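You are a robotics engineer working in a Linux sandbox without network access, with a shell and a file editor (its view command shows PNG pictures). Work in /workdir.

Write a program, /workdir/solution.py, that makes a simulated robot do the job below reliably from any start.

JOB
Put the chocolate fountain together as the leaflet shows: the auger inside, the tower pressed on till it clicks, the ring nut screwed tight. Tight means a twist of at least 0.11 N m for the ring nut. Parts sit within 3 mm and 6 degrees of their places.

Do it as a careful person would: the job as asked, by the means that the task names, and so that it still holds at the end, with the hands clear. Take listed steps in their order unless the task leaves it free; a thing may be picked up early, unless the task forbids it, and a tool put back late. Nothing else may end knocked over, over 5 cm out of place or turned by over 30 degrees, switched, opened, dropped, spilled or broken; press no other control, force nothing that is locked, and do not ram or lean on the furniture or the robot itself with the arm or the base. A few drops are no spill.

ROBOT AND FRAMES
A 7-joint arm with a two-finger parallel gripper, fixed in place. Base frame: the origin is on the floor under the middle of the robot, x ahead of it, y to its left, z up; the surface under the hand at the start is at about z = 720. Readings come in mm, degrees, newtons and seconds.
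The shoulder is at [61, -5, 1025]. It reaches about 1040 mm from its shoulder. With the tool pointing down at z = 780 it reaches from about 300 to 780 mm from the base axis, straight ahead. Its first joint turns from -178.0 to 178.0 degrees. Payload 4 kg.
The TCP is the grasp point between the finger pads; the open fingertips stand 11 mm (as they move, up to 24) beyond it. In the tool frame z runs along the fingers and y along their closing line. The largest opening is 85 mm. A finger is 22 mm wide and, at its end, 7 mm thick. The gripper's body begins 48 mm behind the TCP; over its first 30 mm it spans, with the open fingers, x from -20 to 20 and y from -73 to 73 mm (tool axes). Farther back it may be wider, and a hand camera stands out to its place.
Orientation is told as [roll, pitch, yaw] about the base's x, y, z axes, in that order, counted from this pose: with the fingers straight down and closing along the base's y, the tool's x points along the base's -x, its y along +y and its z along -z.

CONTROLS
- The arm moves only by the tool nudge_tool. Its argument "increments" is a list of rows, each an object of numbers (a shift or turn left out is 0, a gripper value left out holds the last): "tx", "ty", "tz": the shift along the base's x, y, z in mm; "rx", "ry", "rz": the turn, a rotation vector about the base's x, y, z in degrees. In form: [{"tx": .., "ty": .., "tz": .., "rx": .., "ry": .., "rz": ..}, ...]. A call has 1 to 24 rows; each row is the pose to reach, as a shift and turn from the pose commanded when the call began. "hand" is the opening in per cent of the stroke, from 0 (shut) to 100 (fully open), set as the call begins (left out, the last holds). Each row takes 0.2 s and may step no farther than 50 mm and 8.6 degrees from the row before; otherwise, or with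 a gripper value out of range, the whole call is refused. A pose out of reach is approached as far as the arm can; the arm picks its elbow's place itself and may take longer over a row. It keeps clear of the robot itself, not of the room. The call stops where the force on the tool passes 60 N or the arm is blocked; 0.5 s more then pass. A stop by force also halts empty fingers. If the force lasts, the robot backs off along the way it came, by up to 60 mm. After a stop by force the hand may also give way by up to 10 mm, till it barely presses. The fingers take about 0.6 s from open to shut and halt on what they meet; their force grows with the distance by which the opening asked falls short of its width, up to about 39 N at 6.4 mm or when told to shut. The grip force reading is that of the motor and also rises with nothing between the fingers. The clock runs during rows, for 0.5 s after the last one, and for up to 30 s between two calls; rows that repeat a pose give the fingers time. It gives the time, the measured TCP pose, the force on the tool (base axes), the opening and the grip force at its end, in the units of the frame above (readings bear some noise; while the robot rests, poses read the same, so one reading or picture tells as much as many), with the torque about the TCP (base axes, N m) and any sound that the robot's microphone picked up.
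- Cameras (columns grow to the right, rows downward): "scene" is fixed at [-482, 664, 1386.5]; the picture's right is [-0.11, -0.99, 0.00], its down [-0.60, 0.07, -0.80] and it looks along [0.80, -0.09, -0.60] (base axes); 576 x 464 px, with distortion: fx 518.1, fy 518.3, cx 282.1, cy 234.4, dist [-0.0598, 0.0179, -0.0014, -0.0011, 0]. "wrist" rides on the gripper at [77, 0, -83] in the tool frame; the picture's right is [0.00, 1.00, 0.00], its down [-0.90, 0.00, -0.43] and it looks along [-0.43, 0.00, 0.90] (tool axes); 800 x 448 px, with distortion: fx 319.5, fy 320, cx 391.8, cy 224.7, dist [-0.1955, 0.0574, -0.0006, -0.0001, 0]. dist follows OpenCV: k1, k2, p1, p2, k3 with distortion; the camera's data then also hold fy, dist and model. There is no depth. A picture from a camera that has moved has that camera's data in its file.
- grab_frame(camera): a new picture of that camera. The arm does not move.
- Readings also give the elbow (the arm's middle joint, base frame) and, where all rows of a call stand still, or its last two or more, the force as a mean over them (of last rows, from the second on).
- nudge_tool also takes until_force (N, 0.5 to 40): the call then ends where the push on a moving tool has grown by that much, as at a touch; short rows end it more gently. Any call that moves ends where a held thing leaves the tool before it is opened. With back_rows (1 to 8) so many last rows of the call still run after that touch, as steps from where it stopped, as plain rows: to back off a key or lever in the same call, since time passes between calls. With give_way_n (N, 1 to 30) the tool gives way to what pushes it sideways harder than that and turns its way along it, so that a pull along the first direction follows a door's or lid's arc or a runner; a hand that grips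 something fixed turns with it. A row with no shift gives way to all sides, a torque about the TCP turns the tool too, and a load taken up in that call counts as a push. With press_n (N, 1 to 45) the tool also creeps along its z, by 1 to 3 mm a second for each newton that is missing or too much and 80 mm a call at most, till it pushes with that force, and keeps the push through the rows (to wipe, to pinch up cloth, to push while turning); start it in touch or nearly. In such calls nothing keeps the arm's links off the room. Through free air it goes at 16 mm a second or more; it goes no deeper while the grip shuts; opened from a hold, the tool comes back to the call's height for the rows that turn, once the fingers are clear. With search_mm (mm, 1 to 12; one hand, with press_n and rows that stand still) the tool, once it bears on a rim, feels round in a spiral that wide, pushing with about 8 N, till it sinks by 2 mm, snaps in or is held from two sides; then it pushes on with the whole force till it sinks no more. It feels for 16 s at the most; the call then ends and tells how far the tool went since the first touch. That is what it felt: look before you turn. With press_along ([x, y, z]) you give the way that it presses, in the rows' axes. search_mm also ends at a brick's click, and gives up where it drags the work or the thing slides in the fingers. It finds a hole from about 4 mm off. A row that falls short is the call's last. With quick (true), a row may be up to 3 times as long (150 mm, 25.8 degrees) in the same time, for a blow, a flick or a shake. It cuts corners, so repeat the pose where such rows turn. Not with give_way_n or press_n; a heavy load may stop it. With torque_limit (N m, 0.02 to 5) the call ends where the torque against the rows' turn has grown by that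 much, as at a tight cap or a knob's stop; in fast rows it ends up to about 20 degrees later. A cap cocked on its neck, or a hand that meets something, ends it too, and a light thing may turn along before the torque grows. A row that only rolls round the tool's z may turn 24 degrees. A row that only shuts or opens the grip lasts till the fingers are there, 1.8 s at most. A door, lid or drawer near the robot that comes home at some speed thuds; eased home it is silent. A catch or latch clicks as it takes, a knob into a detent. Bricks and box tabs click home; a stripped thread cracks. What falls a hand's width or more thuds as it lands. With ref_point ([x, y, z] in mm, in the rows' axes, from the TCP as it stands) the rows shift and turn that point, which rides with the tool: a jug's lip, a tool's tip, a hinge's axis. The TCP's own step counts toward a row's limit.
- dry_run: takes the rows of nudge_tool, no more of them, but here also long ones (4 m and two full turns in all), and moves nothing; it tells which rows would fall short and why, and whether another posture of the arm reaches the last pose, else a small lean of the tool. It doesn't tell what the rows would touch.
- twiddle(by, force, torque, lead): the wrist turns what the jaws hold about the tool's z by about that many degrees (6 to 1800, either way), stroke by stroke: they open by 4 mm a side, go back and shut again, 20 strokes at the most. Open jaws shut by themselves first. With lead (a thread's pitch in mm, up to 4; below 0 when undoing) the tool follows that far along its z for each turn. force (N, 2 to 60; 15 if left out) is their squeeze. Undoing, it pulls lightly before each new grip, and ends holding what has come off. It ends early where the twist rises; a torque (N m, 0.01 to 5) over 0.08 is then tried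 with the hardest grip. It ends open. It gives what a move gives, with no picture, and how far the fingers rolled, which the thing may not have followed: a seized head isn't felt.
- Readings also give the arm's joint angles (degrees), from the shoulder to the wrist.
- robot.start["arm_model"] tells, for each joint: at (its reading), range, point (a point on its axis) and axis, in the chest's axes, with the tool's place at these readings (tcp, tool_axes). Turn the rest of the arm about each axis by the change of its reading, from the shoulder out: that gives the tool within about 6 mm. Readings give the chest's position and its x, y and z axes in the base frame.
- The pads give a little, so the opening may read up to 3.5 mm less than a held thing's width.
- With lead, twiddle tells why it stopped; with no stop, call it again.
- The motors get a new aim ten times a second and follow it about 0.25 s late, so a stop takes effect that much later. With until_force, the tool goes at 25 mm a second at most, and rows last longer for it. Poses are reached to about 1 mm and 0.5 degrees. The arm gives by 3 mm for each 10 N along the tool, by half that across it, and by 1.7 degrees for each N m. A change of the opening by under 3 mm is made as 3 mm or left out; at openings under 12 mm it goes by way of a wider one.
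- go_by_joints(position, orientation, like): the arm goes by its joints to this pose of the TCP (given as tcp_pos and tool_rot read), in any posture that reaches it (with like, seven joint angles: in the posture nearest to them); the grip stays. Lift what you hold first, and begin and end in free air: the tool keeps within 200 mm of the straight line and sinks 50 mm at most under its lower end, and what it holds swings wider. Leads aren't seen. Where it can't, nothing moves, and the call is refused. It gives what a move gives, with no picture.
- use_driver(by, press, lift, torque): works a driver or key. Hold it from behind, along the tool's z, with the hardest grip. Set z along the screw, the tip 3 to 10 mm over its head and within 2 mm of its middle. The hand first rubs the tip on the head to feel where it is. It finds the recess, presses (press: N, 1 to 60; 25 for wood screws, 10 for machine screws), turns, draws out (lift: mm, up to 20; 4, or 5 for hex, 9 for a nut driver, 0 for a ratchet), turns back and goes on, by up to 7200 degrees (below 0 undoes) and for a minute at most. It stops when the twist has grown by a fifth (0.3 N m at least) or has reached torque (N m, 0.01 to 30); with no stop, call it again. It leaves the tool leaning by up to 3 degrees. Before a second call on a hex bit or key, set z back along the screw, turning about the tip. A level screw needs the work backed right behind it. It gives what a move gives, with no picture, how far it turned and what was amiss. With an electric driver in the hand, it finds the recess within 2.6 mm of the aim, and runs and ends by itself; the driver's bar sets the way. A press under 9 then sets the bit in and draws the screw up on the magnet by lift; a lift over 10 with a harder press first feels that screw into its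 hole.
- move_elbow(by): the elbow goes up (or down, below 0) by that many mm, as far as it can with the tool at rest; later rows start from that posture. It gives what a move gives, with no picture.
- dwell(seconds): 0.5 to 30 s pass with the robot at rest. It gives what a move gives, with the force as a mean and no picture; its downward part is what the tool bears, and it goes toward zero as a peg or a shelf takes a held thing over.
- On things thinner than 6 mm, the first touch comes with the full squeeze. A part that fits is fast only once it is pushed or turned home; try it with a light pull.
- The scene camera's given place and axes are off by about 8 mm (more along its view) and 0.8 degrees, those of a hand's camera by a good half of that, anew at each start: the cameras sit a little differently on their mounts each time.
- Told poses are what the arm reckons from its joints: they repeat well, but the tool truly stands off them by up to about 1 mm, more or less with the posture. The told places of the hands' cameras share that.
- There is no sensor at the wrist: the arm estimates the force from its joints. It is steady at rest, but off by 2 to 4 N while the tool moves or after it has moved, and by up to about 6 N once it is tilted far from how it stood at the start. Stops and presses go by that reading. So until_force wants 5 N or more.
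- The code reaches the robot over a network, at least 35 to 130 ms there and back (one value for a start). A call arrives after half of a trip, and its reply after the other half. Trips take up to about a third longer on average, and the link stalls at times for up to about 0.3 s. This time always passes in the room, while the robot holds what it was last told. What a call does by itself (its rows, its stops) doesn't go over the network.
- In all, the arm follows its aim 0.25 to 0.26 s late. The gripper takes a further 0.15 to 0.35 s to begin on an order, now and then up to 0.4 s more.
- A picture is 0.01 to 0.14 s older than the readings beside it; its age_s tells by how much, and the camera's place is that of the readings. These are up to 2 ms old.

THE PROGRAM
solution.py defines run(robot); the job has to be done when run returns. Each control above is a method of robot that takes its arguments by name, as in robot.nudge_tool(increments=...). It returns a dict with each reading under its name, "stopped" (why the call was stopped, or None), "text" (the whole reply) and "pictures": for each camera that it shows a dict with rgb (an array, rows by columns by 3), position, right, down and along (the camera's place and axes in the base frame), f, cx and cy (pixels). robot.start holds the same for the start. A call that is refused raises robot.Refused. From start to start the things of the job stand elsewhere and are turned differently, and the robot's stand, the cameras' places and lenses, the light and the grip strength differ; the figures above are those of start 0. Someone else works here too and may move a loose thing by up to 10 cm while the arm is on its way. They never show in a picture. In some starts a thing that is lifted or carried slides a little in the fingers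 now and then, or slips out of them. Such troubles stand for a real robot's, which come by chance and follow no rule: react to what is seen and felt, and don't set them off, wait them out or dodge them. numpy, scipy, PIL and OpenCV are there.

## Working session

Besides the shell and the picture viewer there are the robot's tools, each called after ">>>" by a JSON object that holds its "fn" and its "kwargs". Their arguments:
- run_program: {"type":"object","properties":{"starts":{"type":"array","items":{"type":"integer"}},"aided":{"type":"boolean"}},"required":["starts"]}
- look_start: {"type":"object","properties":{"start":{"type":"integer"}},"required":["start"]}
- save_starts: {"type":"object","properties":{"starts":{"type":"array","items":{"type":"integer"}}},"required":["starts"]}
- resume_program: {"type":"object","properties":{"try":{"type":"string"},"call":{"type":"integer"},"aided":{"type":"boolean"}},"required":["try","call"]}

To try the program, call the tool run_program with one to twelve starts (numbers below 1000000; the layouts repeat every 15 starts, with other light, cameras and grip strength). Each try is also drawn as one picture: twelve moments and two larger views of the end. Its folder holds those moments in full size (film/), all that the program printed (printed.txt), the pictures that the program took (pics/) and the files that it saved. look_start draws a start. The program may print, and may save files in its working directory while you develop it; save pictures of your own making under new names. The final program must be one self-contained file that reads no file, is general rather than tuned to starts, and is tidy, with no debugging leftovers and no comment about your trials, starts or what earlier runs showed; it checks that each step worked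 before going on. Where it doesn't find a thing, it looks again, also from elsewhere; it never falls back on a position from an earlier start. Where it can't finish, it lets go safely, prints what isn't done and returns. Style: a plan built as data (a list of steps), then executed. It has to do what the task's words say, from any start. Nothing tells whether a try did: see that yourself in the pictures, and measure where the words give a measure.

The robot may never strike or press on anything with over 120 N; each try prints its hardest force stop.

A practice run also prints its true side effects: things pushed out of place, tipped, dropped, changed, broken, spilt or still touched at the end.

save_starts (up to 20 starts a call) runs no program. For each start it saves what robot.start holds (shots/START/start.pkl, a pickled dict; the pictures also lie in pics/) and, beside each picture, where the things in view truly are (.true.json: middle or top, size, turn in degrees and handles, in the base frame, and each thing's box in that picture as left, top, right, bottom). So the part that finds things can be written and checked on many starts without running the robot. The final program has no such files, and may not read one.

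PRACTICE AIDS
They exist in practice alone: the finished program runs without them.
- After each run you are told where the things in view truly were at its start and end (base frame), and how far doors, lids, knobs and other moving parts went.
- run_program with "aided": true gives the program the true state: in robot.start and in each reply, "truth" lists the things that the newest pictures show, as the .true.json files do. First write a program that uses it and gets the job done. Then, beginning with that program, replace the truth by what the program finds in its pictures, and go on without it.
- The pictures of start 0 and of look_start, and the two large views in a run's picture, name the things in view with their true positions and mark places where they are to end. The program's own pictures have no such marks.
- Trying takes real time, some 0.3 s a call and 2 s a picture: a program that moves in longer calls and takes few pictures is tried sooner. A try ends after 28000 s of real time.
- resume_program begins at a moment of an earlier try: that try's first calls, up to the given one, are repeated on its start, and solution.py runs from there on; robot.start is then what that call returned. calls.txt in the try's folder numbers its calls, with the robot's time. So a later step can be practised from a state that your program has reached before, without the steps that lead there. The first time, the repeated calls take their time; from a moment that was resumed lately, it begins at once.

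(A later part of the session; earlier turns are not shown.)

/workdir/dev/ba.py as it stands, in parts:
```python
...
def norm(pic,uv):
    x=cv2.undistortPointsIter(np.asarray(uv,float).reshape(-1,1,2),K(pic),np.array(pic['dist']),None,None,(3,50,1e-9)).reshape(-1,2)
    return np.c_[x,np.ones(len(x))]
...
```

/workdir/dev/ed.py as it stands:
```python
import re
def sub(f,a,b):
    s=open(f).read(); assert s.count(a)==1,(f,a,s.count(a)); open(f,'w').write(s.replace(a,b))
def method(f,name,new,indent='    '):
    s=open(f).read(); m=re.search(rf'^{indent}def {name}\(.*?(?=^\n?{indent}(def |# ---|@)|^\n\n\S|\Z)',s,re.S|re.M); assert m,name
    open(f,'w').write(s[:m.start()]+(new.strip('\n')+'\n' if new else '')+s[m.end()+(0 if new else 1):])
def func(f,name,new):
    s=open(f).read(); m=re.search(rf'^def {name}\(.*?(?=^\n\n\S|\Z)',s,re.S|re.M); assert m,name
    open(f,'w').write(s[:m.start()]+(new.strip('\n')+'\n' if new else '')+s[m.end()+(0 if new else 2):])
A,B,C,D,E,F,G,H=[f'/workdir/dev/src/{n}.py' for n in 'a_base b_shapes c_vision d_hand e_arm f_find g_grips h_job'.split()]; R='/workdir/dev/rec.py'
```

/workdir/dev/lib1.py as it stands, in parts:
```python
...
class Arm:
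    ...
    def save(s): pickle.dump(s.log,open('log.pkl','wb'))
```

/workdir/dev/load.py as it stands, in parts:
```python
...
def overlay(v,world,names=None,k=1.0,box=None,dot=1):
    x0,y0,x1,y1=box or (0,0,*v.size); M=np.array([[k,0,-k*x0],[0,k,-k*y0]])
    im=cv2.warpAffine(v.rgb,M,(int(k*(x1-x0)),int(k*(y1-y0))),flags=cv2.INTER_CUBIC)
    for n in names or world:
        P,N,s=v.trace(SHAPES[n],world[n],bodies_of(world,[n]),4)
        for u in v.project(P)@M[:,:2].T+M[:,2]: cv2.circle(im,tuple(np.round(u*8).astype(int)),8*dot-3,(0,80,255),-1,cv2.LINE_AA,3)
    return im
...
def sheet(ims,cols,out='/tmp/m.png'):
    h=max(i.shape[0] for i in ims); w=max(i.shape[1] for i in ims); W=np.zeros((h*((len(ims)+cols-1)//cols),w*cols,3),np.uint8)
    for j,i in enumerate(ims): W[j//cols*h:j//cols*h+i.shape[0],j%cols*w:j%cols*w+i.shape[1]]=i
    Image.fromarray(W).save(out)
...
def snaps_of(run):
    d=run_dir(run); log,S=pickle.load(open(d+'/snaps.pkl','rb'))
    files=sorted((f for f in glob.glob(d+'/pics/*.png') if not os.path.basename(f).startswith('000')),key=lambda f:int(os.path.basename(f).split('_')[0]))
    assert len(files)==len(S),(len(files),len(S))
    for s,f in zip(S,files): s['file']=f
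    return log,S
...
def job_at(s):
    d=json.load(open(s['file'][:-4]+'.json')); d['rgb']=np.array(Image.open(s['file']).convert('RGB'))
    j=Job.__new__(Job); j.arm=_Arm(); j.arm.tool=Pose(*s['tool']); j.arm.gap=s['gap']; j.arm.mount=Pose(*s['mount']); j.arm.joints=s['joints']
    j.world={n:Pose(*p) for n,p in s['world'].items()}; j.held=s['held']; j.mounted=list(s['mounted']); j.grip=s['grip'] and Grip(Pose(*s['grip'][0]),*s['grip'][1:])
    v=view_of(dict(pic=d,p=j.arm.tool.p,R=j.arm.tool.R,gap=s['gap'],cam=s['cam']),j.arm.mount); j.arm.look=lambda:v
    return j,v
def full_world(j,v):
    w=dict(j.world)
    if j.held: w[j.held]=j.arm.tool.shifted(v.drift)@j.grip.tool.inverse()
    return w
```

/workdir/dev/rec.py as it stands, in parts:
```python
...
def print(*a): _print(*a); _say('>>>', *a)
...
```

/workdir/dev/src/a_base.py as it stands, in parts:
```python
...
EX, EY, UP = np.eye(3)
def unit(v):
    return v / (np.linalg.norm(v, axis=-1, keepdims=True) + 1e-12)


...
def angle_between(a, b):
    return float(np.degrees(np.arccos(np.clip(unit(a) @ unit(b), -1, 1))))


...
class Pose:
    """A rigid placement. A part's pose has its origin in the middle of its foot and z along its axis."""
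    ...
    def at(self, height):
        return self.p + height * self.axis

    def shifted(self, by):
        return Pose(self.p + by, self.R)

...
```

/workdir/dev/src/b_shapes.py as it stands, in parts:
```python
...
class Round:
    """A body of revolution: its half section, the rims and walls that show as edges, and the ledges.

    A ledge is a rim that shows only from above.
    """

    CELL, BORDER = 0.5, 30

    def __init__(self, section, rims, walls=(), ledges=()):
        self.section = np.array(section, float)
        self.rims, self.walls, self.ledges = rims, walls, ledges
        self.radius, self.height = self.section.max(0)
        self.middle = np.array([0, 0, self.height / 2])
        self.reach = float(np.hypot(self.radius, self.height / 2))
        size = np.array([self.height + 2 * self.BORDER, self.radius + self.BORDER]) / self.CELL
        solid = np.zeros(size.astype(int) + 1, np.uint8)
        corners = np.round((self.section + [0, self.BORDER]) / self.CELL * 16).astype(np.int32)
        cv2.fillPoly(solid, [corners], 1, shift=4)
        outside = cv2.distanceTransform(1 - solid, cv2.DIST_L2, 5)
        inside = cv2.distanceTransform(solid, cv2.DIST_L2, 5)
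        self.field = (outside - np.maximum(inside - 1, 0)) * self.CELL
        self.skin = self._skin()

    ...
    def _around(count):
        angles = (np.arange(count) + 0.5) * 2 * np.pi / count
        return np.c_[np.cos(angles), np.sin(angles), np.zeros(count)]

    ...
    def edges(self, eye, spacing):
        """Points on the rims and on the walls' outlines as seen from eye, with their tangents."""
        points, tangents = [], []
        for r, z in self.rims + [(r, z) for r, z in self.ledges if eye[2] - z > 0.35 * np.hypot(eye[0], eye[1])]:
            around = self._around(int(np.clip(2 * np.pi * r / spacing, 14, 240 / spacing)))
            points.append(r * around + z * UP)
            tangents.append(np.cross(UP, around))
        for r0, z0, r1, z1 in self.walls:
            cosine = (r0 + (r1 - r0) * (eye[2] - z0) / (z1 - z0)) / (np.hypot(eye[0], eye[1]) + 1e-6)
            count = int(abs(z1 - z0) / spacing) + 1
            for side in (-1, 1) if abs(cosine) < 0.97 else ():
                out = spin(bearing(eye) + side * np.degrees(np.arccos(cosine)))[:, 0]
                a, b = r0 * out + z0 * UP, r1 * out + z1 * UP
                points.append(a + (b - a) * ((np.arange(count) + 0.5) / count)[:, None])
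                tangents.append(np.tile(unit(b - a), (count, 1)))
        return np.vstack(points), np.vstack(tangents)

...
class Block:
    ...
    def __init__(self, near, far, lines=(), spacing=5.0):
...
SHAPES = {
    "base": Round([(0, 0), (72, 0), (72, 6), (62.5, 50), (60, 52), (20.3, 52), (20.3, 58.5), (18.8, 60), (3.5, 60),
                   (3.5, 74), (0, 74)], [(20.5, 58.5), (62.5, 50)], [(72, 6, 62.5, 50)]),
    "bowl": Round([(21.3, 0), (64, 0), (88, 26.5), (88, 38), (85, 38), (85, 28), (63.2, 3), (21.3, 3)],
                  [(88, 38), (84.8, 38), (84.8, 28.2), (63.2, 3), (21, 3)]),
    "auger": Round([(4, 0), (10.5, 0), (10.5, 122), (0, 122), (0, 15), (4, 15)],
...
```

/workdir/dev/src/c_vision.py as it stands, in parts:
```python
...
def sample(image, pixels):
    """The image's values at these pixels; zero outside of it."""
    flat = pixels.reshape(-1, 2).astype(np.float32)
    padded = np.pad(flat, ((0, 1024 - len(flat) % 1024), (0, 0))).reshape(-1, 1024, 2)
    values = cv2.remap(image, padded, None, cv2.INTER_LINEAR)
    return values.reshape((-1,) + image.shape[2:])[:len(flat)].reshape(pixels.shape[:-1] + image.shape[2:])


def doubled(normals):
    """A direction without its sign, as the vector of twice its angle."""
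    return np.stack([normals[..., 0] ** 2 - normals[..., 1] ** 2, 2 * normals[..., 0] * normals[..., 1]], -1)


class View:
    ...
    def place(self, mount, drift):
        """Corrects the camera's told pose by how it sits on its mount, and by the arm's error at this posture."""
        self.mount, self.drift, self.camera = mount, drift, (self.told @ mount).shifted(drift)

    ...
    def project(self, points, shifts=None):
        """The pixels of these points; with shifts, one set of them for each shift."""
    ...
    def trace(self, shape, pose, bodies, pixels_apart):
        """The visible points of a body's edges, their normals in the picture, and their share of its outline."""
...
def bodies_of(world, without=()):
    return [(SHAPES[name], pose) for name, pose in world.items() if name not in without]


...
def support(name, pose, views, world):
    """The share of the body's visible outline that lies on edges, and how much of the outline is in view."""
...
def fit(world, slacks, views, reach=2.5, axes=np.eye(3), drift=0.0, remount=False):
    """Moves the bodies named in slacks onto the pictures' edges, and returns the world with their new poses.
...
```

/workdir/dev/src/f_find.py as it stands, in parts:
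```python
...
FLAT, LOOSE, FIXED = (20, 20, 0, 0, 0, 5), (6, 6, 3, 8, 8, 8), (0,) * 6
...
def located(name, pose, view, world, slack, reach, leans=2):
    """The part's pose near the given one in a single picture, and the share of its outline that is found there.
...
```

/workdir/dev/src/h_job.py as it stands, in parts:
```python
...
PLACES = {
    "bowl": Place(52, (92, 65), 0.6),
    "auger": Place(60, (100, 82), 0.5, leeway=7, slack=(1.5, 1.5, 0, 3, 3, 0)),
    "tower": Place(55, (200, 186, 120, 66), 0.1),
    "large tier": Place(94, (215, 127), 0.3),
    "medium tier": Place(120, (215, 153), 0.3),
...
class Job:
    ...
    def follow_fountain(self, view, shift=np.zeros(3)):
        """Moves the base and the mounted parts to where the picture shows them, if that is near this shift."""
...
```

```bash
cd /workdir; export OMP_NUM_THREADS=1 OPENBLAS_NUM_THREADS=1; cat > /tmp/a.py <<'E'
exec(open('/workdir/dev/load.py').read())
ims=[]
for run,ks in (('020_start17',(17,18)),('020_start19',(19,20))):
    log,S=snaps_of(run)
    for k in ks:
        j,v=job_at(S[k]); w=full_world(j,v); p=w['auger']
        f,sh=located('auger',p,v,j.world,PLACES['auger'].slack,9,leans=3)
        print(run,k,'nominal',support('auger',p,[v],j.world),'located',round(sh,2),f.p-p.p,angle_between(f.axis,p.axis),len(v.trace(SHAPES['auger'],p,bodies_of(j.world),3)[0]),v.faint)
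        w['auger']=f
        box=(290,130,500,400)
        ims+= [overlay(v,w,['pin'],1.7,box),overlay(v,w,['auger'],1.7,box)]
sheet(ims,4)
E
python3 /tmp/a.py
```

```text
020_start17 17 nominal (np.float64(0.373788391638425), np.float64(0.8970588235294118)) located 0.65 [-0.26 -0.04  0.01] 1.0164074796971112 183 0.05270709842443466
020_start17 18 nominal (np.float64(0.4315800044727131), np.float64(0.9068627450980392)) located 0.44 [-0.19 -0.04  0.  ] 0.1174627305921943 185 0.05677148699760437
020_start19 19 nominal (np.float64(0.5471199322981881), np.float64(0.9009009009009009)) located 0.71 [-0.2  -0.68  0.  ] 0.43653321627835695 200 0.03207084909081459
020_start19 20 nominal (np.float64(0.4404857051594617), np.float64(0.9017857142857143)) located 0.53 [-0.02  0.54  0.  ] 0.312551588858096 202 0.03414621204137802
```

View /tmp/m.png

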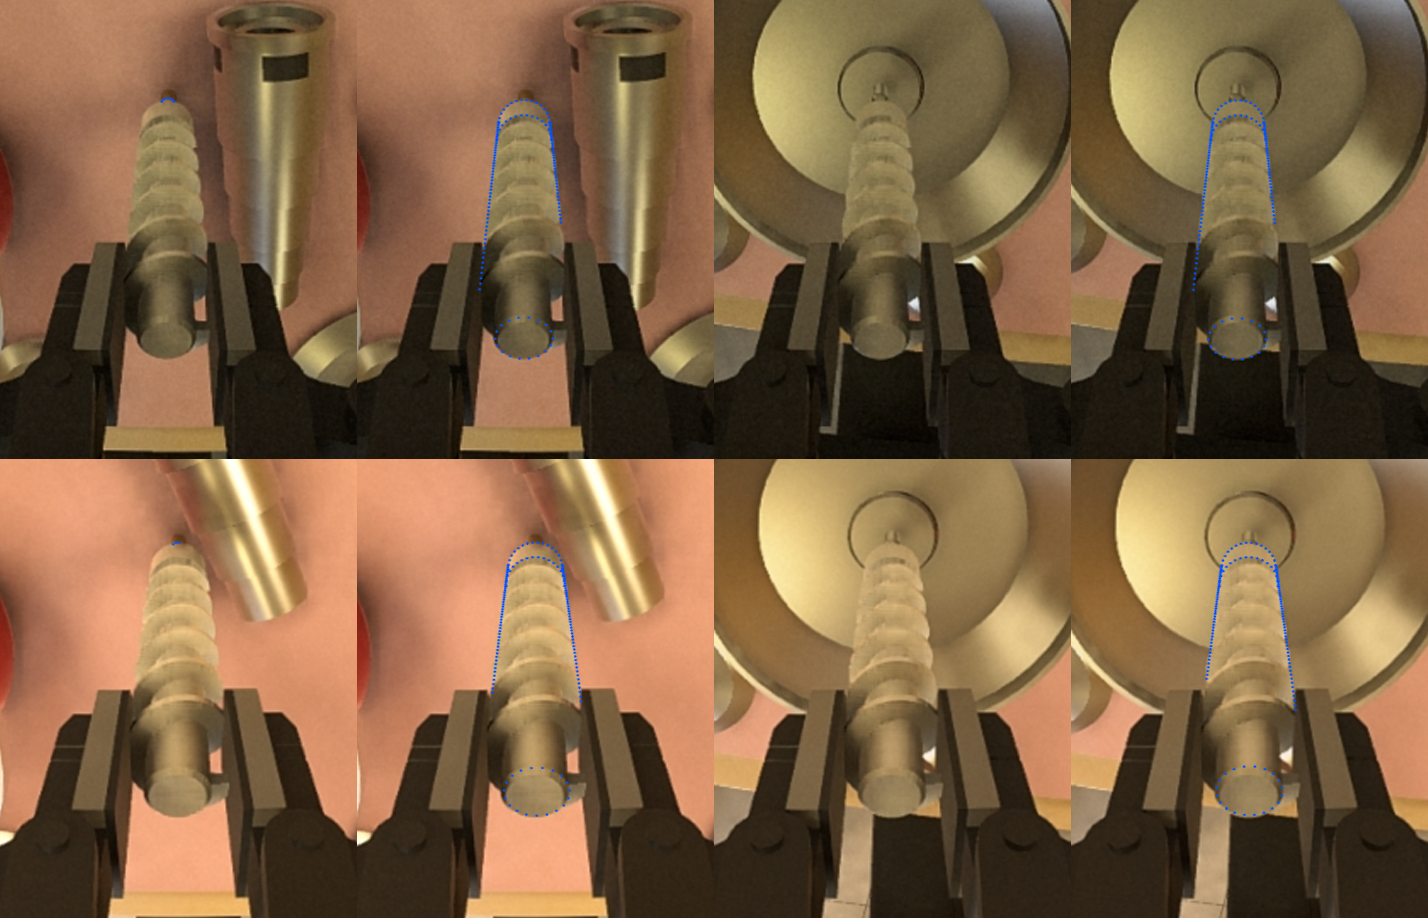

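```bash
cd /workdir; for s in 15 17 18 19; do echo "== $s"; sed -n '/TAKE bowl/,/TAKE auger/p' runs/020_start$s/log.txt | cut -c1-150 | sed 's/nudge_tool heard None | stopped in//' | head -24; done
```

```text
== 15
[30 p8 88s] TAKE bowl cost 24 lean 25 open 30 [96. 68.  0. 48. 28. 57. 10.]
[34 p9 95s]   close look [0.3 0.3 0. ] 0.1deg ERR [1.4 0.4 0.5] tilt 0/0
[44 p10 108s]   grip [-3.8  1.   1.4] 1.7deg sup 0.77 at [-141.5  142.    32.2] tilt 1.8 ERR [1.8 1.2 0.9] tilt 2/2
[44 p10 108s]   gap 5.3
[48 p11 114s]   grip [ 0.7 -0.3 -0.4] 0.1deg sup 0.74 at [-1.5  1.  93. ] tilt 0.2 ERR [0.8 0.  1.6] tilt 0/0
[55 p11 122s]   lower [-0.6  0.4 93.2] -> [-0.4  0.  64.9] F [-1.2  0.5  3.3]
[57 p12 123s]   grip [ 0.1 -0.2  0.1] 0.1deg sup 0.73 at [-0.3 -0.2 64.5] tilt 0.1 ERR [0.7 0.2 1.2] tilt 0/0
[59 p12 126s]   lower [-0.1 -0.3 64.5] -> [ 0.2  0.1 51.6] F [-0.6 -0.4  5.1]
[63 p13 131s]   SEAT bowl ('[ 0.6 -0.5 -0.5] 0.0deg', '0.78') ERR [1.2 0.4 0.9] tilt 0/0 ERR [0.6 0.9 1.5] tilt 0/0
[66 p14 135s] TAKE auger cost 4 lean 12 open 37 [54. 52.  0. 61. -2. 54.  7.]
== 17
[30 p8 87s] TAKE bowl cost 24 lean 25 open 30 [ 52.  65.   0.  55.  25.  72. -32.]
[34 p9 94s]   close look [-0.6 -0.2 -0. ] 0.1deg ERR [ 0.8 -1.2  0.7] tilt 0/0
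[41 p10 103s]   grip [-3.1  1.2  0.7] 1.5deg sup 0.74 at [ -2.1 202.7  32.6] tilt 2.1 ERR [ 0.6 -1.3  1.1] tilt 2/2
[41 p10 103s]   gap 5.3
[45 p11 109s]   grip [ 0.4 -0.   0.8] 0.3deg sup 0.77 at [ 1.8  0.8 92.1] tilt 0.4 ERR [ 0.2 -1.   0.5] tilt 0/0
[48 p11 113s]   lower [ 0.2  0.2 92.3] -> [ 0.7 -0.5 64.3] F [ 0.6 -0.8 -0.6]
[50 p12 114s]   grip [-0.1 -0.3 -0.1] 0.1deg sup 0.76 at [ 1.5  0.3 65.1] tilt 0.4 ERR [ 0.3 -0.8  0.7] tilt 0/0
[55 p12 119s]  row 6: TOUCH [593.8, 205.3, 823.3] [-0.8, -1.4, 0.8] 5.3 
[55 p12 119s]   lower [-0.4 -0.1 65.1] -> [ 0.1  0.  60.3] F [-0.8 -1.4  0.8]
[58 p13 121s]   grip [ 0.1  0.2 -0.6] 0.3deg sup 0.75 at [ 0.3 -0.3 66. ] tilt 0.6 ERR [ 0.9 -1.1  0.5] tilt 1/1
[64 p13 128s]  row 9: TOUCH [594.1, 206.1, 817.2] [0.9, 0.9, 2.2] 5.3 
[64 p13 128s]   lower [ 0.1  1.  66. ] -> [ 0.4  1.2 53.6] F [0.9 0.9 2.2]
[68 p14 133s]   SEAT bowl ('[1.1 0.4 1.9] 0.1deg', '0.77') ERR [ 0.3 -0.9  0.7] tilt 0/0 ERR [-0.7 -2.3 -1.2] tilt 0/0
[71 p15 137s] TAKE auger cost 0 lean 0 open 37 [-3. 44.  0. 77.  0. 58.  3.]
== 18
[30 p8 87s] TAKE bowl cost 24 lean 25 open 30 [99. 76.  0. 29. 25. 67. 13.]
[34 p9 93s]   close look [-0.2 -0.5 -0. ] 0.3deg ERR [-0.9 -0.9  1. ] tilt 0/0
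[40 p10 102s]   grip [-3.5  1.7 -0.2] 1.5deg sup 0.73 at [-141.2  141.4   34.8] tilt 1.5 ERR [-0.6 -0.3  0.3] tilt 2/1
[40 p10 102s]   gap 5.3
[44 p11 108s]   grip [-0.8  0.1  0.2] 0.2deg sup 0.71 at [-0.9  0.2 93.7] tilt 0.2 ERR [-0.4 -1.4  0.9] tilt 0/0
[51 p11 115s]   lower [-0.2 -0.1 92.4] -> [ 0.2 -0.  65. ] F [2.  1.4 4. ]
[53 p12 116s]   grip [ 0.2 -0.1 -0. ] 0.1deg sup 0.68 at [ 0.5 -0.3 63.6] tilt 0.2 ERR [-0.4 -0.5  0.3] tilt 0/0
[55 p12 119s]   lower [ 0.   0.3 65.5] -> [ 0.3  0.5 51.2] F [1.9 0.7 3.8]
[59 p13 124s]   SEAT bowl ('[ 0.6 -0.1 -0.8] 0.1deg', '0.77') ERR [-0.9 -1.2  0.6] tilt 0/0 ERR [-1.5 -0.   1.4] tilt 0/0
[62 p14 127s] TAKE auger cost 4 lean 12 open 37 [58. 54.  0. 59. -0. 56.  2.]
== 19
[30 p8 89s] TAKE bowl cost 24 lean 25 open 30 [ 49.  74.   0.  34.  26.  75. -11.]
[34 p9 95s]   close look [-0.3 -0.2 -0. ] 0.2deg ERR [0.4 0.5 0.8] tilt 0/0
[40 p10 104s]   grip [0.2 1.2 0.6] 0.2deg sup 0.75 at [  1.2 204.   33.9] tilt 0.3 ERR [0.4 0.8 0.5] tilt 0/0
[40 p10 104s]   gap 7.0
[44 p11 108s]   grip [-0.1 -0.4 -0.3] 0.1deg sup 0.81 at [-0.3  1.4 94.1] tilt 0.1 ERR [0.3 0.3 1. ] tilt 0/0
[48 p11 113s]   lower [ 0.2 -0.  92.5] -> [-0.  -0.3 65.3] F [-0.1  0.9 -1.5]
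[50 p12 114s]   grip [ 0.  0. -0.] 0.0deg sup 0.78 at [ 0.9  1.2 65.5] tilt 0.3 ERR [0.5 0.6 0.3] tilt 0/0
[53 p12 118s]  row 7: TOUCH [651.5, 254.5, 824.7] [-1.7, 1.8, -0.9] 6.7 
[53 p12 118s]   lower [-0.1  0.3 64.9] -> [ 0.3 -0.2 60.8] F [-1.7  1.8 -0.9]
[56 p13 120s]   grip [-0.5  0.2 -0.2] 0.3deg sup 0.80 at [-0.4  0.1 64.6] tilt 0.4 ERR [0.5 0.  1.1] tilt 0/1
[62 p13 126s]  row 6: TOUCH [653.9, 254.6, 825.3] [1.6, -0.1, -0.2] 6.7 
[62 p13 126s]   lower [-0.   0.2 64.7] -> [ 0.5  0.6 61. ] F [ 1.6 -0.1 -0.2]
[65 p14 128s]   grip [-0.  -0.1 -0.2] 0.1deg sup 0.80 at [ 2.   1.5 65.2] tilt 0.2 ERR [0.3 0.8 1.3] tilt 0/0
[71 p14 135s]  row 8: TOUCH [651.8, 255.8, 818.4] [-0.8, 2.4, -0.6] 7.0 
[71 p14 135s]   lower [ 0.2 -0.1 64.4] -> [ 0.4  1.7 53.7] F [-0.8  2.4 -0.6]
[75 p15 140s]   SEAT bowl ('[0.6 3.3 0.9] 0.1deg', '0.84') ERR [-0.2  0.9  0.4] tilt 0/0 ERR [-0.8 -3.4 -0.6] tilt 0/0
[75 p15 140s] >>> put the bowl on the base: the bowl does not sit right
[82 p17 148s] TAKE auger cost 0 lean 0 open 37 [ 2. 58.  0. 47.  0. 74. -2.]
```

```bash
cd /workdir; export OMP_NUM_THREADS=1 OPENBLAS_NUM_THREADS=1; cat > /tmp/a.py <<'E'
exec(open('/workdir/dev/load.py').read())
ims=[]
for run,ks in (('020_start17',range(8,16)),('020_start19',range(8,17))):
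    log,S=snaps_of(run)
    for k in ks:
        j,v=job_at(S[k]); t=S[k]['truth']; w=full_world(j,v); b0=j.world['base'].p
        s0=support('base',w['base'],[v],w)
        j.follow_fountain(v); w=full_world(j,v)
        print(run,k,j.held,'base est',b0,'->',j.world['base'].p,'true',t.get('base',{}).get('centre'),'sup',np.round(s0,2),np.round(support('base',w['base'],[v],w),2), 'bowl true',t.get('bowl',{}).get('centre'))
        if run[-2:]=='19' and k in (11,12,13,15): ims.append(overlay(v,w,['base','bowl'],0.9))
sheet(ims,2)
E
python3 /tmp/a.py
```

```text
020_start17 8 None base est [576.2  118.87 726.  ] -> [575.82 118.7  727.55] true [575.0, 120.0, 763.0] sup [0.87 1.  ] [0.93 1.  ] bowl true [575.0, 325.0, 745.0]
020_start17 9 None base est [575.82 118.7  727.55] -> [575.84 118.53 726.51] true [575.0, 120.0, 763.0] sup [0.58 1.  ] [0.75 1.  ] bowl true [575.0, 325.0, 745.0]
020_start17 10 bowl base est [575.82 118.7  727.55] -> [575.91 118.55 726.56] true [575.0, 120.0, 763.0] sup [0.55 0.85] [0.73 0.83] bowl true [573.0, 322.0, 778.0]
020_start17 11 bowl base est [575.82 118.7  727.55] -> [574.55 117.31 726.37] true [575.0, 120.0, 763.0] sup [0.43 0.35] [0.51 0.35] bowl true [576.0, 119.0, 837.0]
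020_start17 12 bowl base est [574.55 117.31 726.37] -> [573.87 117.05 725.58] true [575.0, 120.0, 763.0] sup [0.6  0.25] [0.66 0.25] bowl true [575.0, 118.0, 809.0]
020_start17 13 bowl base est [573.87 117.05 725.58] -> [573.66 117.02 725.5 ] true [575.0, 120.0, 763.0] sup [0.67 0.26] [0.64 0.27] bowl true [573.0, 118.0, 810.0]
020_start17 14 None base est [573.66 117.02 725.5 ] -> [574.25 117.68 724.85] true [575.0, 120.0, 763.0] sup [0.35 0.27] [0.58 0.27] bowl true [575.0, 119.0, 797.0]
020_start17 15 None base est [574.25 117.68 724.85] -> [575.58 117.91 726.23] true [575.0, 120.0, 763.0] sup [0.71 0.28] [0.81 0.28] bowl true [575.0, 119.0, 797.0]
020_start19 8 None base est [675.64 170.57 726.  ] -> [675.17 170.81 727.68] true [675.0, 170.0, 763.0] sup [0.85 1.  ] [0.93 1.  ] bowl true [675.0, 375.0, 745.0]
020_start19 9 None base est [675.17 170.81 727.68] -> [675.37 171.23 726.58] true [675.0, 170.0, 763.0] sup [0.53 0.67] [0.75 0.68] bowl true [675.0, 375.0, 745.0]
020_start19 10 bowl base est [675.17 170.81 727.68] -> [675.35 171.22 726.42] true [675.0, 170.0, 763.0] sup [0.43 0.46] [0.76 0.44] bowl true [676.0, 374.0, 780.0]
020_start19 11 bowl base est [675.17 170.81 727.68] -> [675.59 169.92 725.98] true [675.0, 170.0, 763.0] sup [0.34 0.32] [0.59 0.31] bowl true [675.0, 171.0, 838.0]
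020_start19 12 bowl base est [675.59 169.92 725.98] -> [674.69 168.46 725.77] true [675.0, 170.0, 763.0] sup [0.39 0.2 ] [0.73 0.18] bowl true [675.0, 169.0, 810.0]
020_start19 13 bowl base est [674.69 168.46 725.77] -> [674.84 167.86 725.47] true [675.0, 170.0, 763.0] sup [0.68 0.2 ] [0.74 0.19] bowl true [674.0, 168.0, 808.0]
020_start19 14 bowl base est [674.84 167.86 725.47] -> [674.35 167.32 725.07] true [675.0, 170.0, 763.0] sup [0.74 0.17] [0.76 0.17] bowl true [676.0, 168.0, 808.0]
020_start19 15 None base est [674.35 167.32 725.07] -> [674.22 166.56 725.45] true [675.0, 170.0, 763.0] sup [0.39 0.28] [0.5  0.27] bowl true [675.0, 169.0, 797.0]
020_start19 16 None base est [674.22 166.56 725.45] -> [674.87 168.81 725.49] true [675.0, 170.0, 763.0] sup [0.31 0.28] [0.75 0.28] bowl true [675.0, 169.0, 797.0]
```

```bash
cd /workdir; export OMP_NUM_THREADS=1 OPENBLAS_NUM_THREADS=1; cat > /tmp/a.py <<'E'
exec(open('/workdir/dev/load.py').read())
ims=[]
log,S=snaps_of('020_start19'); b=Pose(*S[10]['world']['base']).shifted([0.2,0.4,-1.3])
for k in (11,12,13,15):
    j,v=job_at(S[k]); j.world['base']=b; w=full_world(j,v)
    uv=v.project(b.at(60)[None])[0]; box=(uv[0]-75,uv[1]-60,uv[0]+75,uv[1]+60)
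    ims+=[cv2.resize(overlay(v,w,['base'],0.9),(640,360)),overlay(v,w,['pin'],3,box),overlay(v,w,['base'],3,box)]
W=np.vstack([np.hstack(ims[i:i+3]) for i in range(0,12,3)]); Image.fromarray(W).save('/tmp/m.png')
E
python3 /tmp/a.py
```

```text
Traceback (most recent call last):
  File "/tmp/a.py", line 8, in <module>
    W=np.vstack([np.hstack(ims[i:i+3]) for i in range(0,12,3)]); Image.fromarray(W).save('/tmp/m.png')
ValueError: all the input array dimensions except for the concatenation axis must match exactly, but along dimension 1, the array at index 0 has size 1540 and the array at index 3 has size 1538
```

View /tmp/m.png

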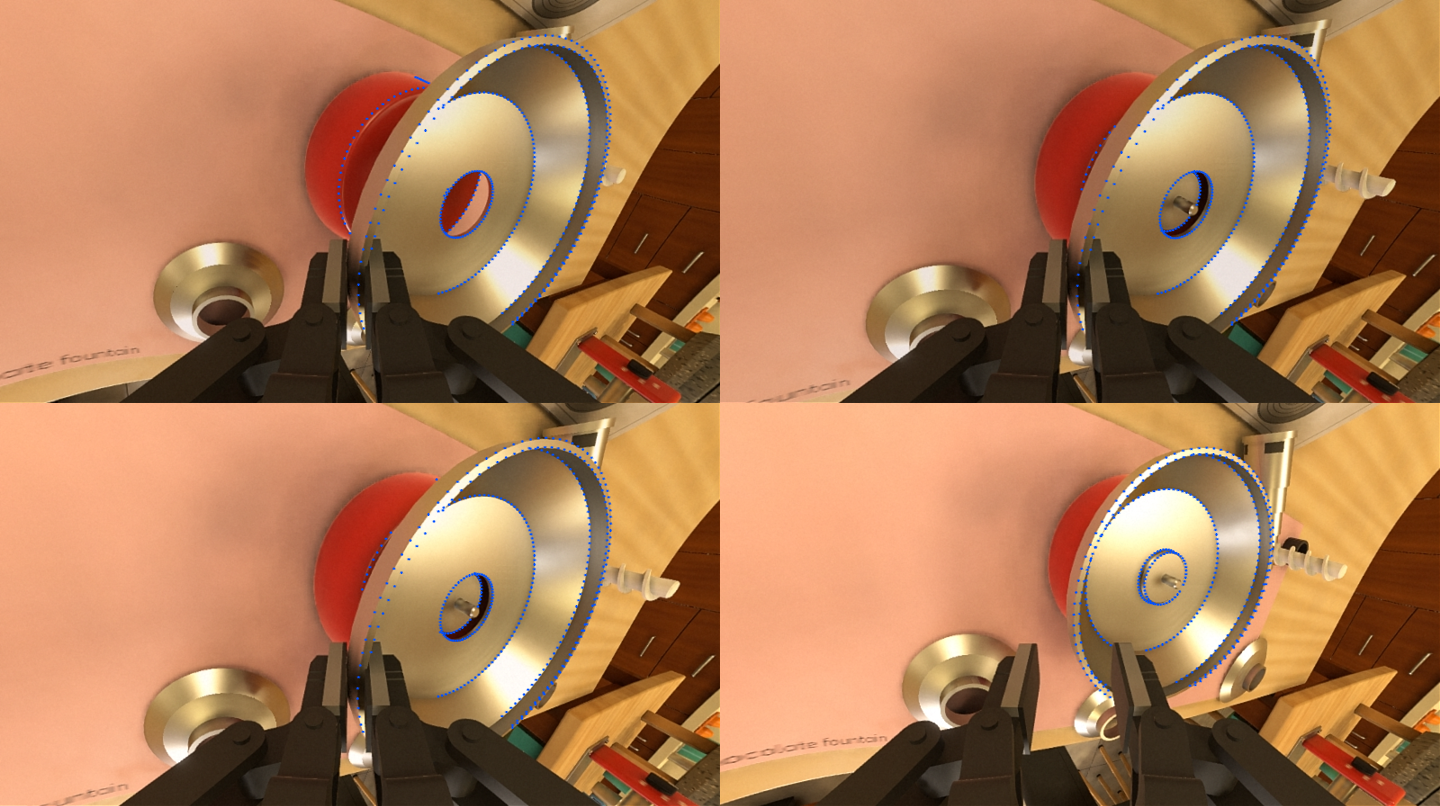

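```bash
cd /workdir; export OMP_NUM_THREADS=1 OPENBLAS_NUM_THREADS=1; cat > /tmp/a.py <<'E'
exec(open('/workdir/dev/load.py').read())
ims=[]
log,S=snaps_of('020_start19'); b=Pose(*S[10]['world']['base']).shifted([0.2,0.4,-1.3])
SHAPES['base'].rims=SHAPES['base'].rims+[(72,0),(72,6),(3.5,74)]
for k in (11,12,15):
    j,v=job_at(S[k]); j.world['base']=b; w=full_world(j,v)
    uv=np.round(v.project(b.at(60)[None])[0]); box=(uv[0]-45,uv[1]-50,uv[0]+45,uv[1]+50); bb=(320,60,520,260)
    ims+=[overlay(v,w,['pin'],2,bb),overlay(v,w,['base'],2,bb),overlay(v,w,['pin'],4,box),overlay(v,w,['base'],4,box)]
sheet(ims,4,'/tmp/m2.png'); print('ok')
E
python3 /tmp/a.py
```

```text
Traceback (most recent call last):
  File "/tmp/a.py", line 8, in <module>
    ims+=[overlay(v,w,['pin'],2,bb),overlay(v,w,['base'],2,bb),overlay(v,w,['pin'],4,box),overlay(v,w,['base'],4,box)]
          ~~~~~~~^^^^^^^^^^^^^^^^^^
  File "<string>", line 11, in overlay
cv2.error: OpenCV(4.12.0) /io/opencv/modules/imgproc/src/imgwarp.cpp:2729: error: (-215:Assertion failed) (M0.type() == CV_32F || M0.type() == CV_64F) && M0.rows == 2 && M0.cols == 3 in function 'warpAffine'
```

```bash
cd /workdir; export OMP_NUM_THREADS=1 OPENBLAS_NUM_THREADS=1; sed -i 's/M=np.array(\[\[k,0,-k\*x0\],\[0,k,-k\*y0\]\])/M=np.array([[k,0,-k*x0],[0,k,-k*y0]],float)/' dev/load.py; python3 /tmp/a.py
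```

```text
ok
```

View /tmp/m2.png

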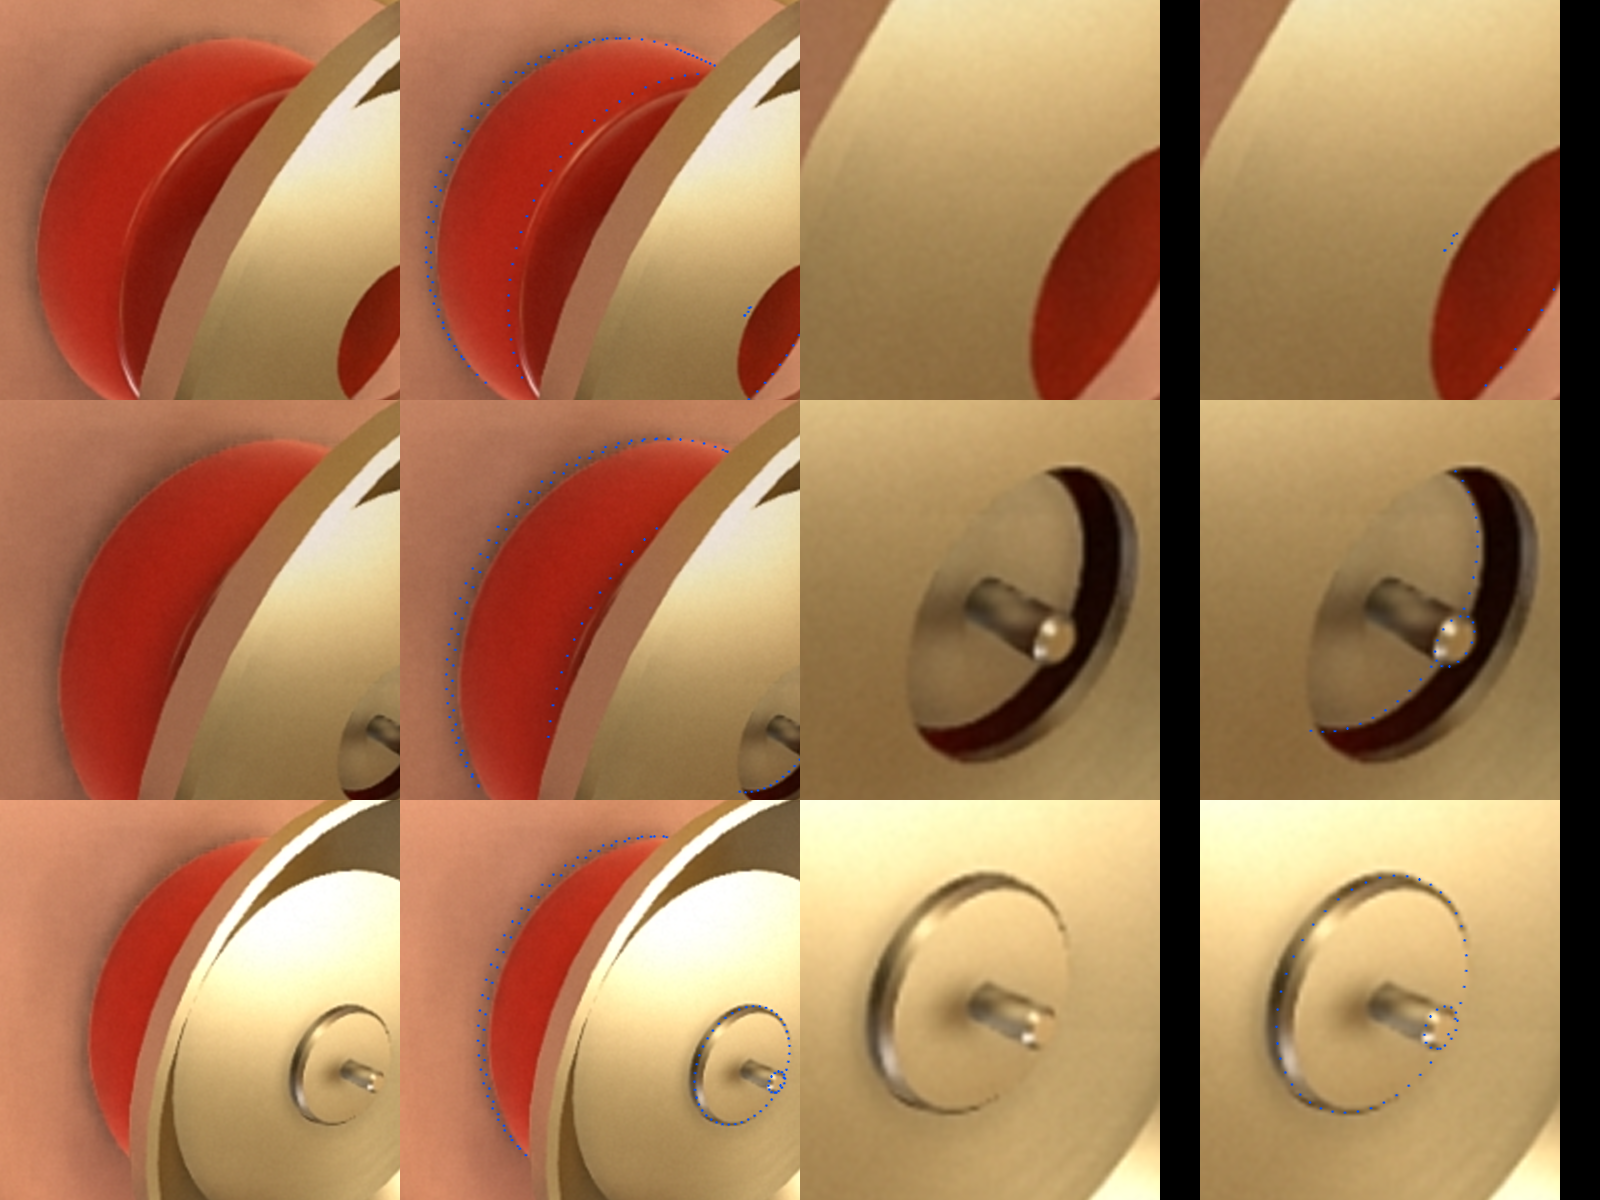

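```bash
cd /workdir; export OMP_NUM_THREADS=1 OPENBLAS_NUM_THREADS=1; cat > /tmp/a.py <<'E'
exec(open('/workdir/dev/load.py').read())
# accumulate edge evidence over (r,z) for circles about the base axis
rs=np.arange(0,80,0.25); zs=np.arange(-4,80,0.25); acc=np.zeros((len(zs),len(rs))); cnt=acc.copy(); red=acc.copy(); rc=acc.copy()
ang=np.radians(np.arange(0,360,5)); U=np.c_[np.cos(ang),np.sin(ang),0*ang]; T=np.cross(UP,U)
for run in ('020_start15','020_start17','020_start18','020_start19','015_start16'):
    try: log,S=snaps_of(run)
    except Exception as e: print(run,e); continue
    mount=Pose(*S[8]['mount']); b=Pose(*S[8]['world']['base'])
    for k in range(1,10):
        j,v=job_at(S[k]); v.place(mount,np.zeros(3))
        if v.trace(SHAPES['base'],b,[],5)[2]<0.8: continue
        sv=SHAPES['base']; old=sv.rims,sv.walls
        sv.rims,sv.walls=[(20.5,58.5)],[]
        fit({'base':b},{'base':FIXED},[v],drift=0.5); sv.rims,sv.walls=old
        print(run,k,v.drift,round(angle_between(v.camera.p-b.p,UP)),round(np.linalg.norm(v.camera.p-b.p)))
        for iz,z in enumerate(zs):
            P=b.p+rs[:,None,None]*U+z*UP; uv=v.project(P); al=unit(v.project(P+0.1*T)-uv); N=np.stack([al[...,1],-al[...,0]],-1)
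            ok=(uv>3).all(-1)&(uv<v.size-4).all(-1)&(uv[...,1]<260)
            e=(sample(v.outline,uv)*doubled(N)).sum(-1)
            acc[iz]+=(np.maximum(e,0)*ok).sum(1); cnt[iz]+=ok.sum(1)
            pk=sample(v.pinkness,uv)>np.median(v.pinkness)+0.55
            red[iz]+=(pk*ok).sum(1)
a=acc/np.maximum(cnt,1); r=red/np.maximum(cnt,1)
im=np.hstack([np.clip(a/a.max()*1.3,0,1),r**4])[::-1]; im=cv2.resize((im*255).astype(np.uint8),None,fx=2.4,fy=2.4); im=np.dstack([im]*3)
for off in (0,len(rs)):
    for x in range(0,80,10):
        for z in range(0,80,10): cv2.circle(im,(int((off+x*4+.5)*2.4),int((len(zs)-(z+4)*4-.5)*2.4)),2,(255,0,0),-1)
Image.fromarray(im).save('/tmp/m2.png'); pickle.dump((rs,zs,a,r),open('/tmp/prof.pkl','wb'))
for z in range(0,56,4):
    iz=np.argmin(abs(zs-z)); m=rs>50; print(z,'edge r',rs[m][a[iz][m].argmax()],round(a[iz][m].max(),2),'red to',rs[m][np.argmax(r[iz][m]<0.9*r[iz][m][0])])
E
python3 /tmp/a.py
```

```text
020_start15 1 [-0.    0.04 -0.01] 3 436
020_start15 2 [-0.06 -0.13  0.  ] 5 450
020_start15 3 [-0.04  0.12 -0.08] 32 420
020_start15 4 [-0.03  0.05  0.02] 36 441
020_start15 5 [ 0.09 -0.15 -0.  ] 14 307
020_start15 6 [-0.1  -0.08 -0.01] 14 307
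020_start15 7 [ 0.   -0.   -0.02] 16 310
020_start15 8 [ 0.04 -0.16 -0.01] 4 436
020_start17 1 [-0.12  0.08 -0.01] 3 433
020_start17 2 [-0.05  0.03  0.01] 4 450
020_start17 3 [ 0.09  0.13 -0.1 ] 34 424
020_start17 4 [ 0.07  0.02 -0.02] 36 434
020_start17 5 [ 0.01 -0.08  0.04] 17 307
020_start17 6 [-0.05 -0.15  0.02] 14 303
020_start17 7 [ 0.25 -0.03  0.06] 16 305
020_start17 8 [0.15 0.17 0.03] 3 433
020_start17 9 [ 0.03  0.06 -0.2 ] 66 406
020_start18 1 [ 0.2  -0.06 -0.  ] 4 421
020_start18 2 [-0.17 -0.24  0.02] 5 435
020_start18 5 [ 0.04 -0.19 -0.04] 13 292
020_start18 6 [-0.07  0.05 -0.04] 12 291
020_start18 7 [-0.15  0.13 -0.02] 16 295
020_start18 8 [ 0.24 -0.15  0.01] 5 421
020_start19 1 [ 0.03 -0.37  0.  ] 2 421
020_start19 2 [-0.03  0.    0.  ] 7 437
020_start19 3 [ 0.06 -0.   -0.01] 34 412
020_start19 5 [-0.14 -0.12  0.04] 13 292
020_start19 6 [-0.07  0.07  0.  ] 16 296
020_start19 7 [0.14 0.08 0.03] 13 292
020_start19 8 [ 0.15 -0.14  0.03] 5 422
015_start16 1 [ 0.04 -0.12  0.02] 4 429
015_start16 2 [ 0.04  0.13 -0.02] 5 443
015_start16 3 [ 0.05  0.09 -0.07] 35 423
015_start16 5 [-0.07 -0.23 -0.  ] 15 302
015_start16 6 [-0.1  -0.13 -0.05] 15 301
015_start16 7 [-0.06  0.14  0.02] 13 300
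0 edge r 73.0 0.65 red to 67.25
4 edge r 72.25 0.68 red to 67.5
8 edge r 72.5 0.71 red to 67.5
12 edge r 72.25 0.73 red to 67.5
16 edge r 72.0 0.73 red to 67.75
20 edge r 71.25 0.72 red to 67.5
24 edge r 70.75 0.72 red to 67.5
28 edge r 70.25 0.74 red to 67.0
32 edge r 69.25 0.78 red to 66.5
36 edge r 67.75 0.81 red to 65.75
40 edge r 66.0 0.85 red to 65.0
44 edge r 65.0 0.87 red to 64.25
48 edge r 63.25 0.92 red to 63.0
52 edge r 62.75 0.94 red to 61.5
```

View /tmp/m2.png

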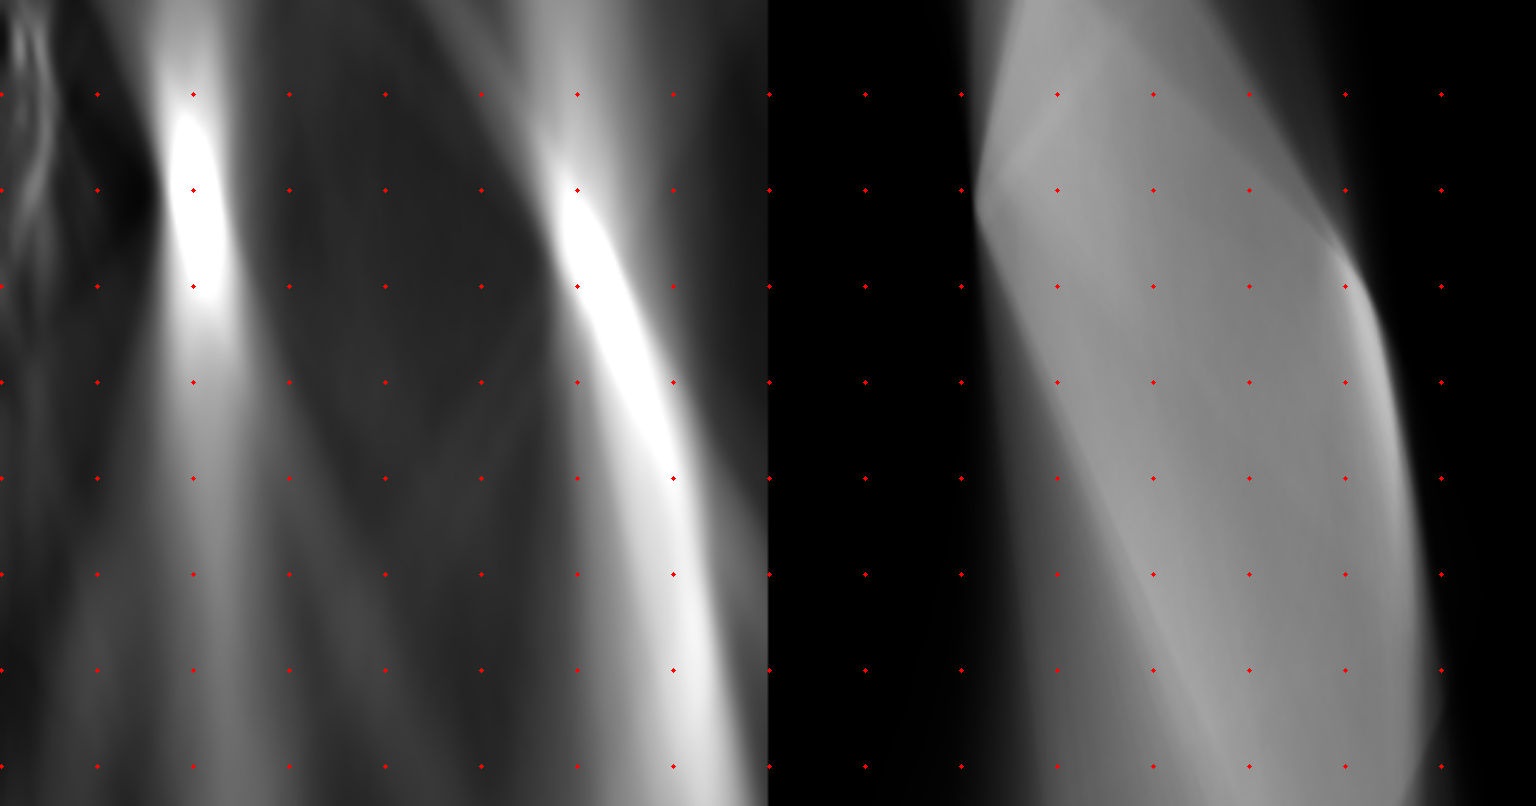

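```bash
cd /workdir; export OMP_NUM_THREADS=1 OPENBLAS_NUM_THREADS=1; cat > /tmp/p.py <<'E'
exec(open('/workdir/dev/ed.py').read())
sub(A,'''    A ledge is a rim that shows only from above.
''','''    A ledge is a rim that shows only from above. A bulge is a smooth run of the section; it shows as a silhouette.
''')
sub(A,'def __init__(self, section, rims, walls=(), ledges=()):','def __init__(self, section, rims, walls=(), ledges=(), bulge=()):')
sub(A,'self.rims, self.walls, self.ledges = rims, walls, ledges','self.rims, self.walls, self.ledges, self.bulge = rims, walls, ledges, bulge')
sub(B,'''        for r0, z0, r1, z1 in self.walls:
''','''        for (r0, z0), (r, z), (r1, z1) in zip(self.bulge, self.bulge[1:], self.bulge[2:]):
            around = self._around(int(240 / spacing))
            out, up = around @ eye - r, eye[2] - z
            around = around[(out * (z - z0) > up * (r - r0)) != (out * (z1 - z) > up * (r1 - r))]
            points.append(r * around + z * UP)
            tangents.append(np.cross(UP, around))
        for r0, z0, r1, z1 in self.walls:
''')
E
grep -n "class Round" dev/src/*.py; sed -i 's/^sub(A,/sub(B,/' /tmp/p.py; grep -c "A ledge is a rim" dev/src/a_base.py dev/src/b_shapes.py
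```

```text
dev/src/b_shapes.py:8:class Round:
dev/src/a_base.py:0
dev/src/b_shapes.py:1
```

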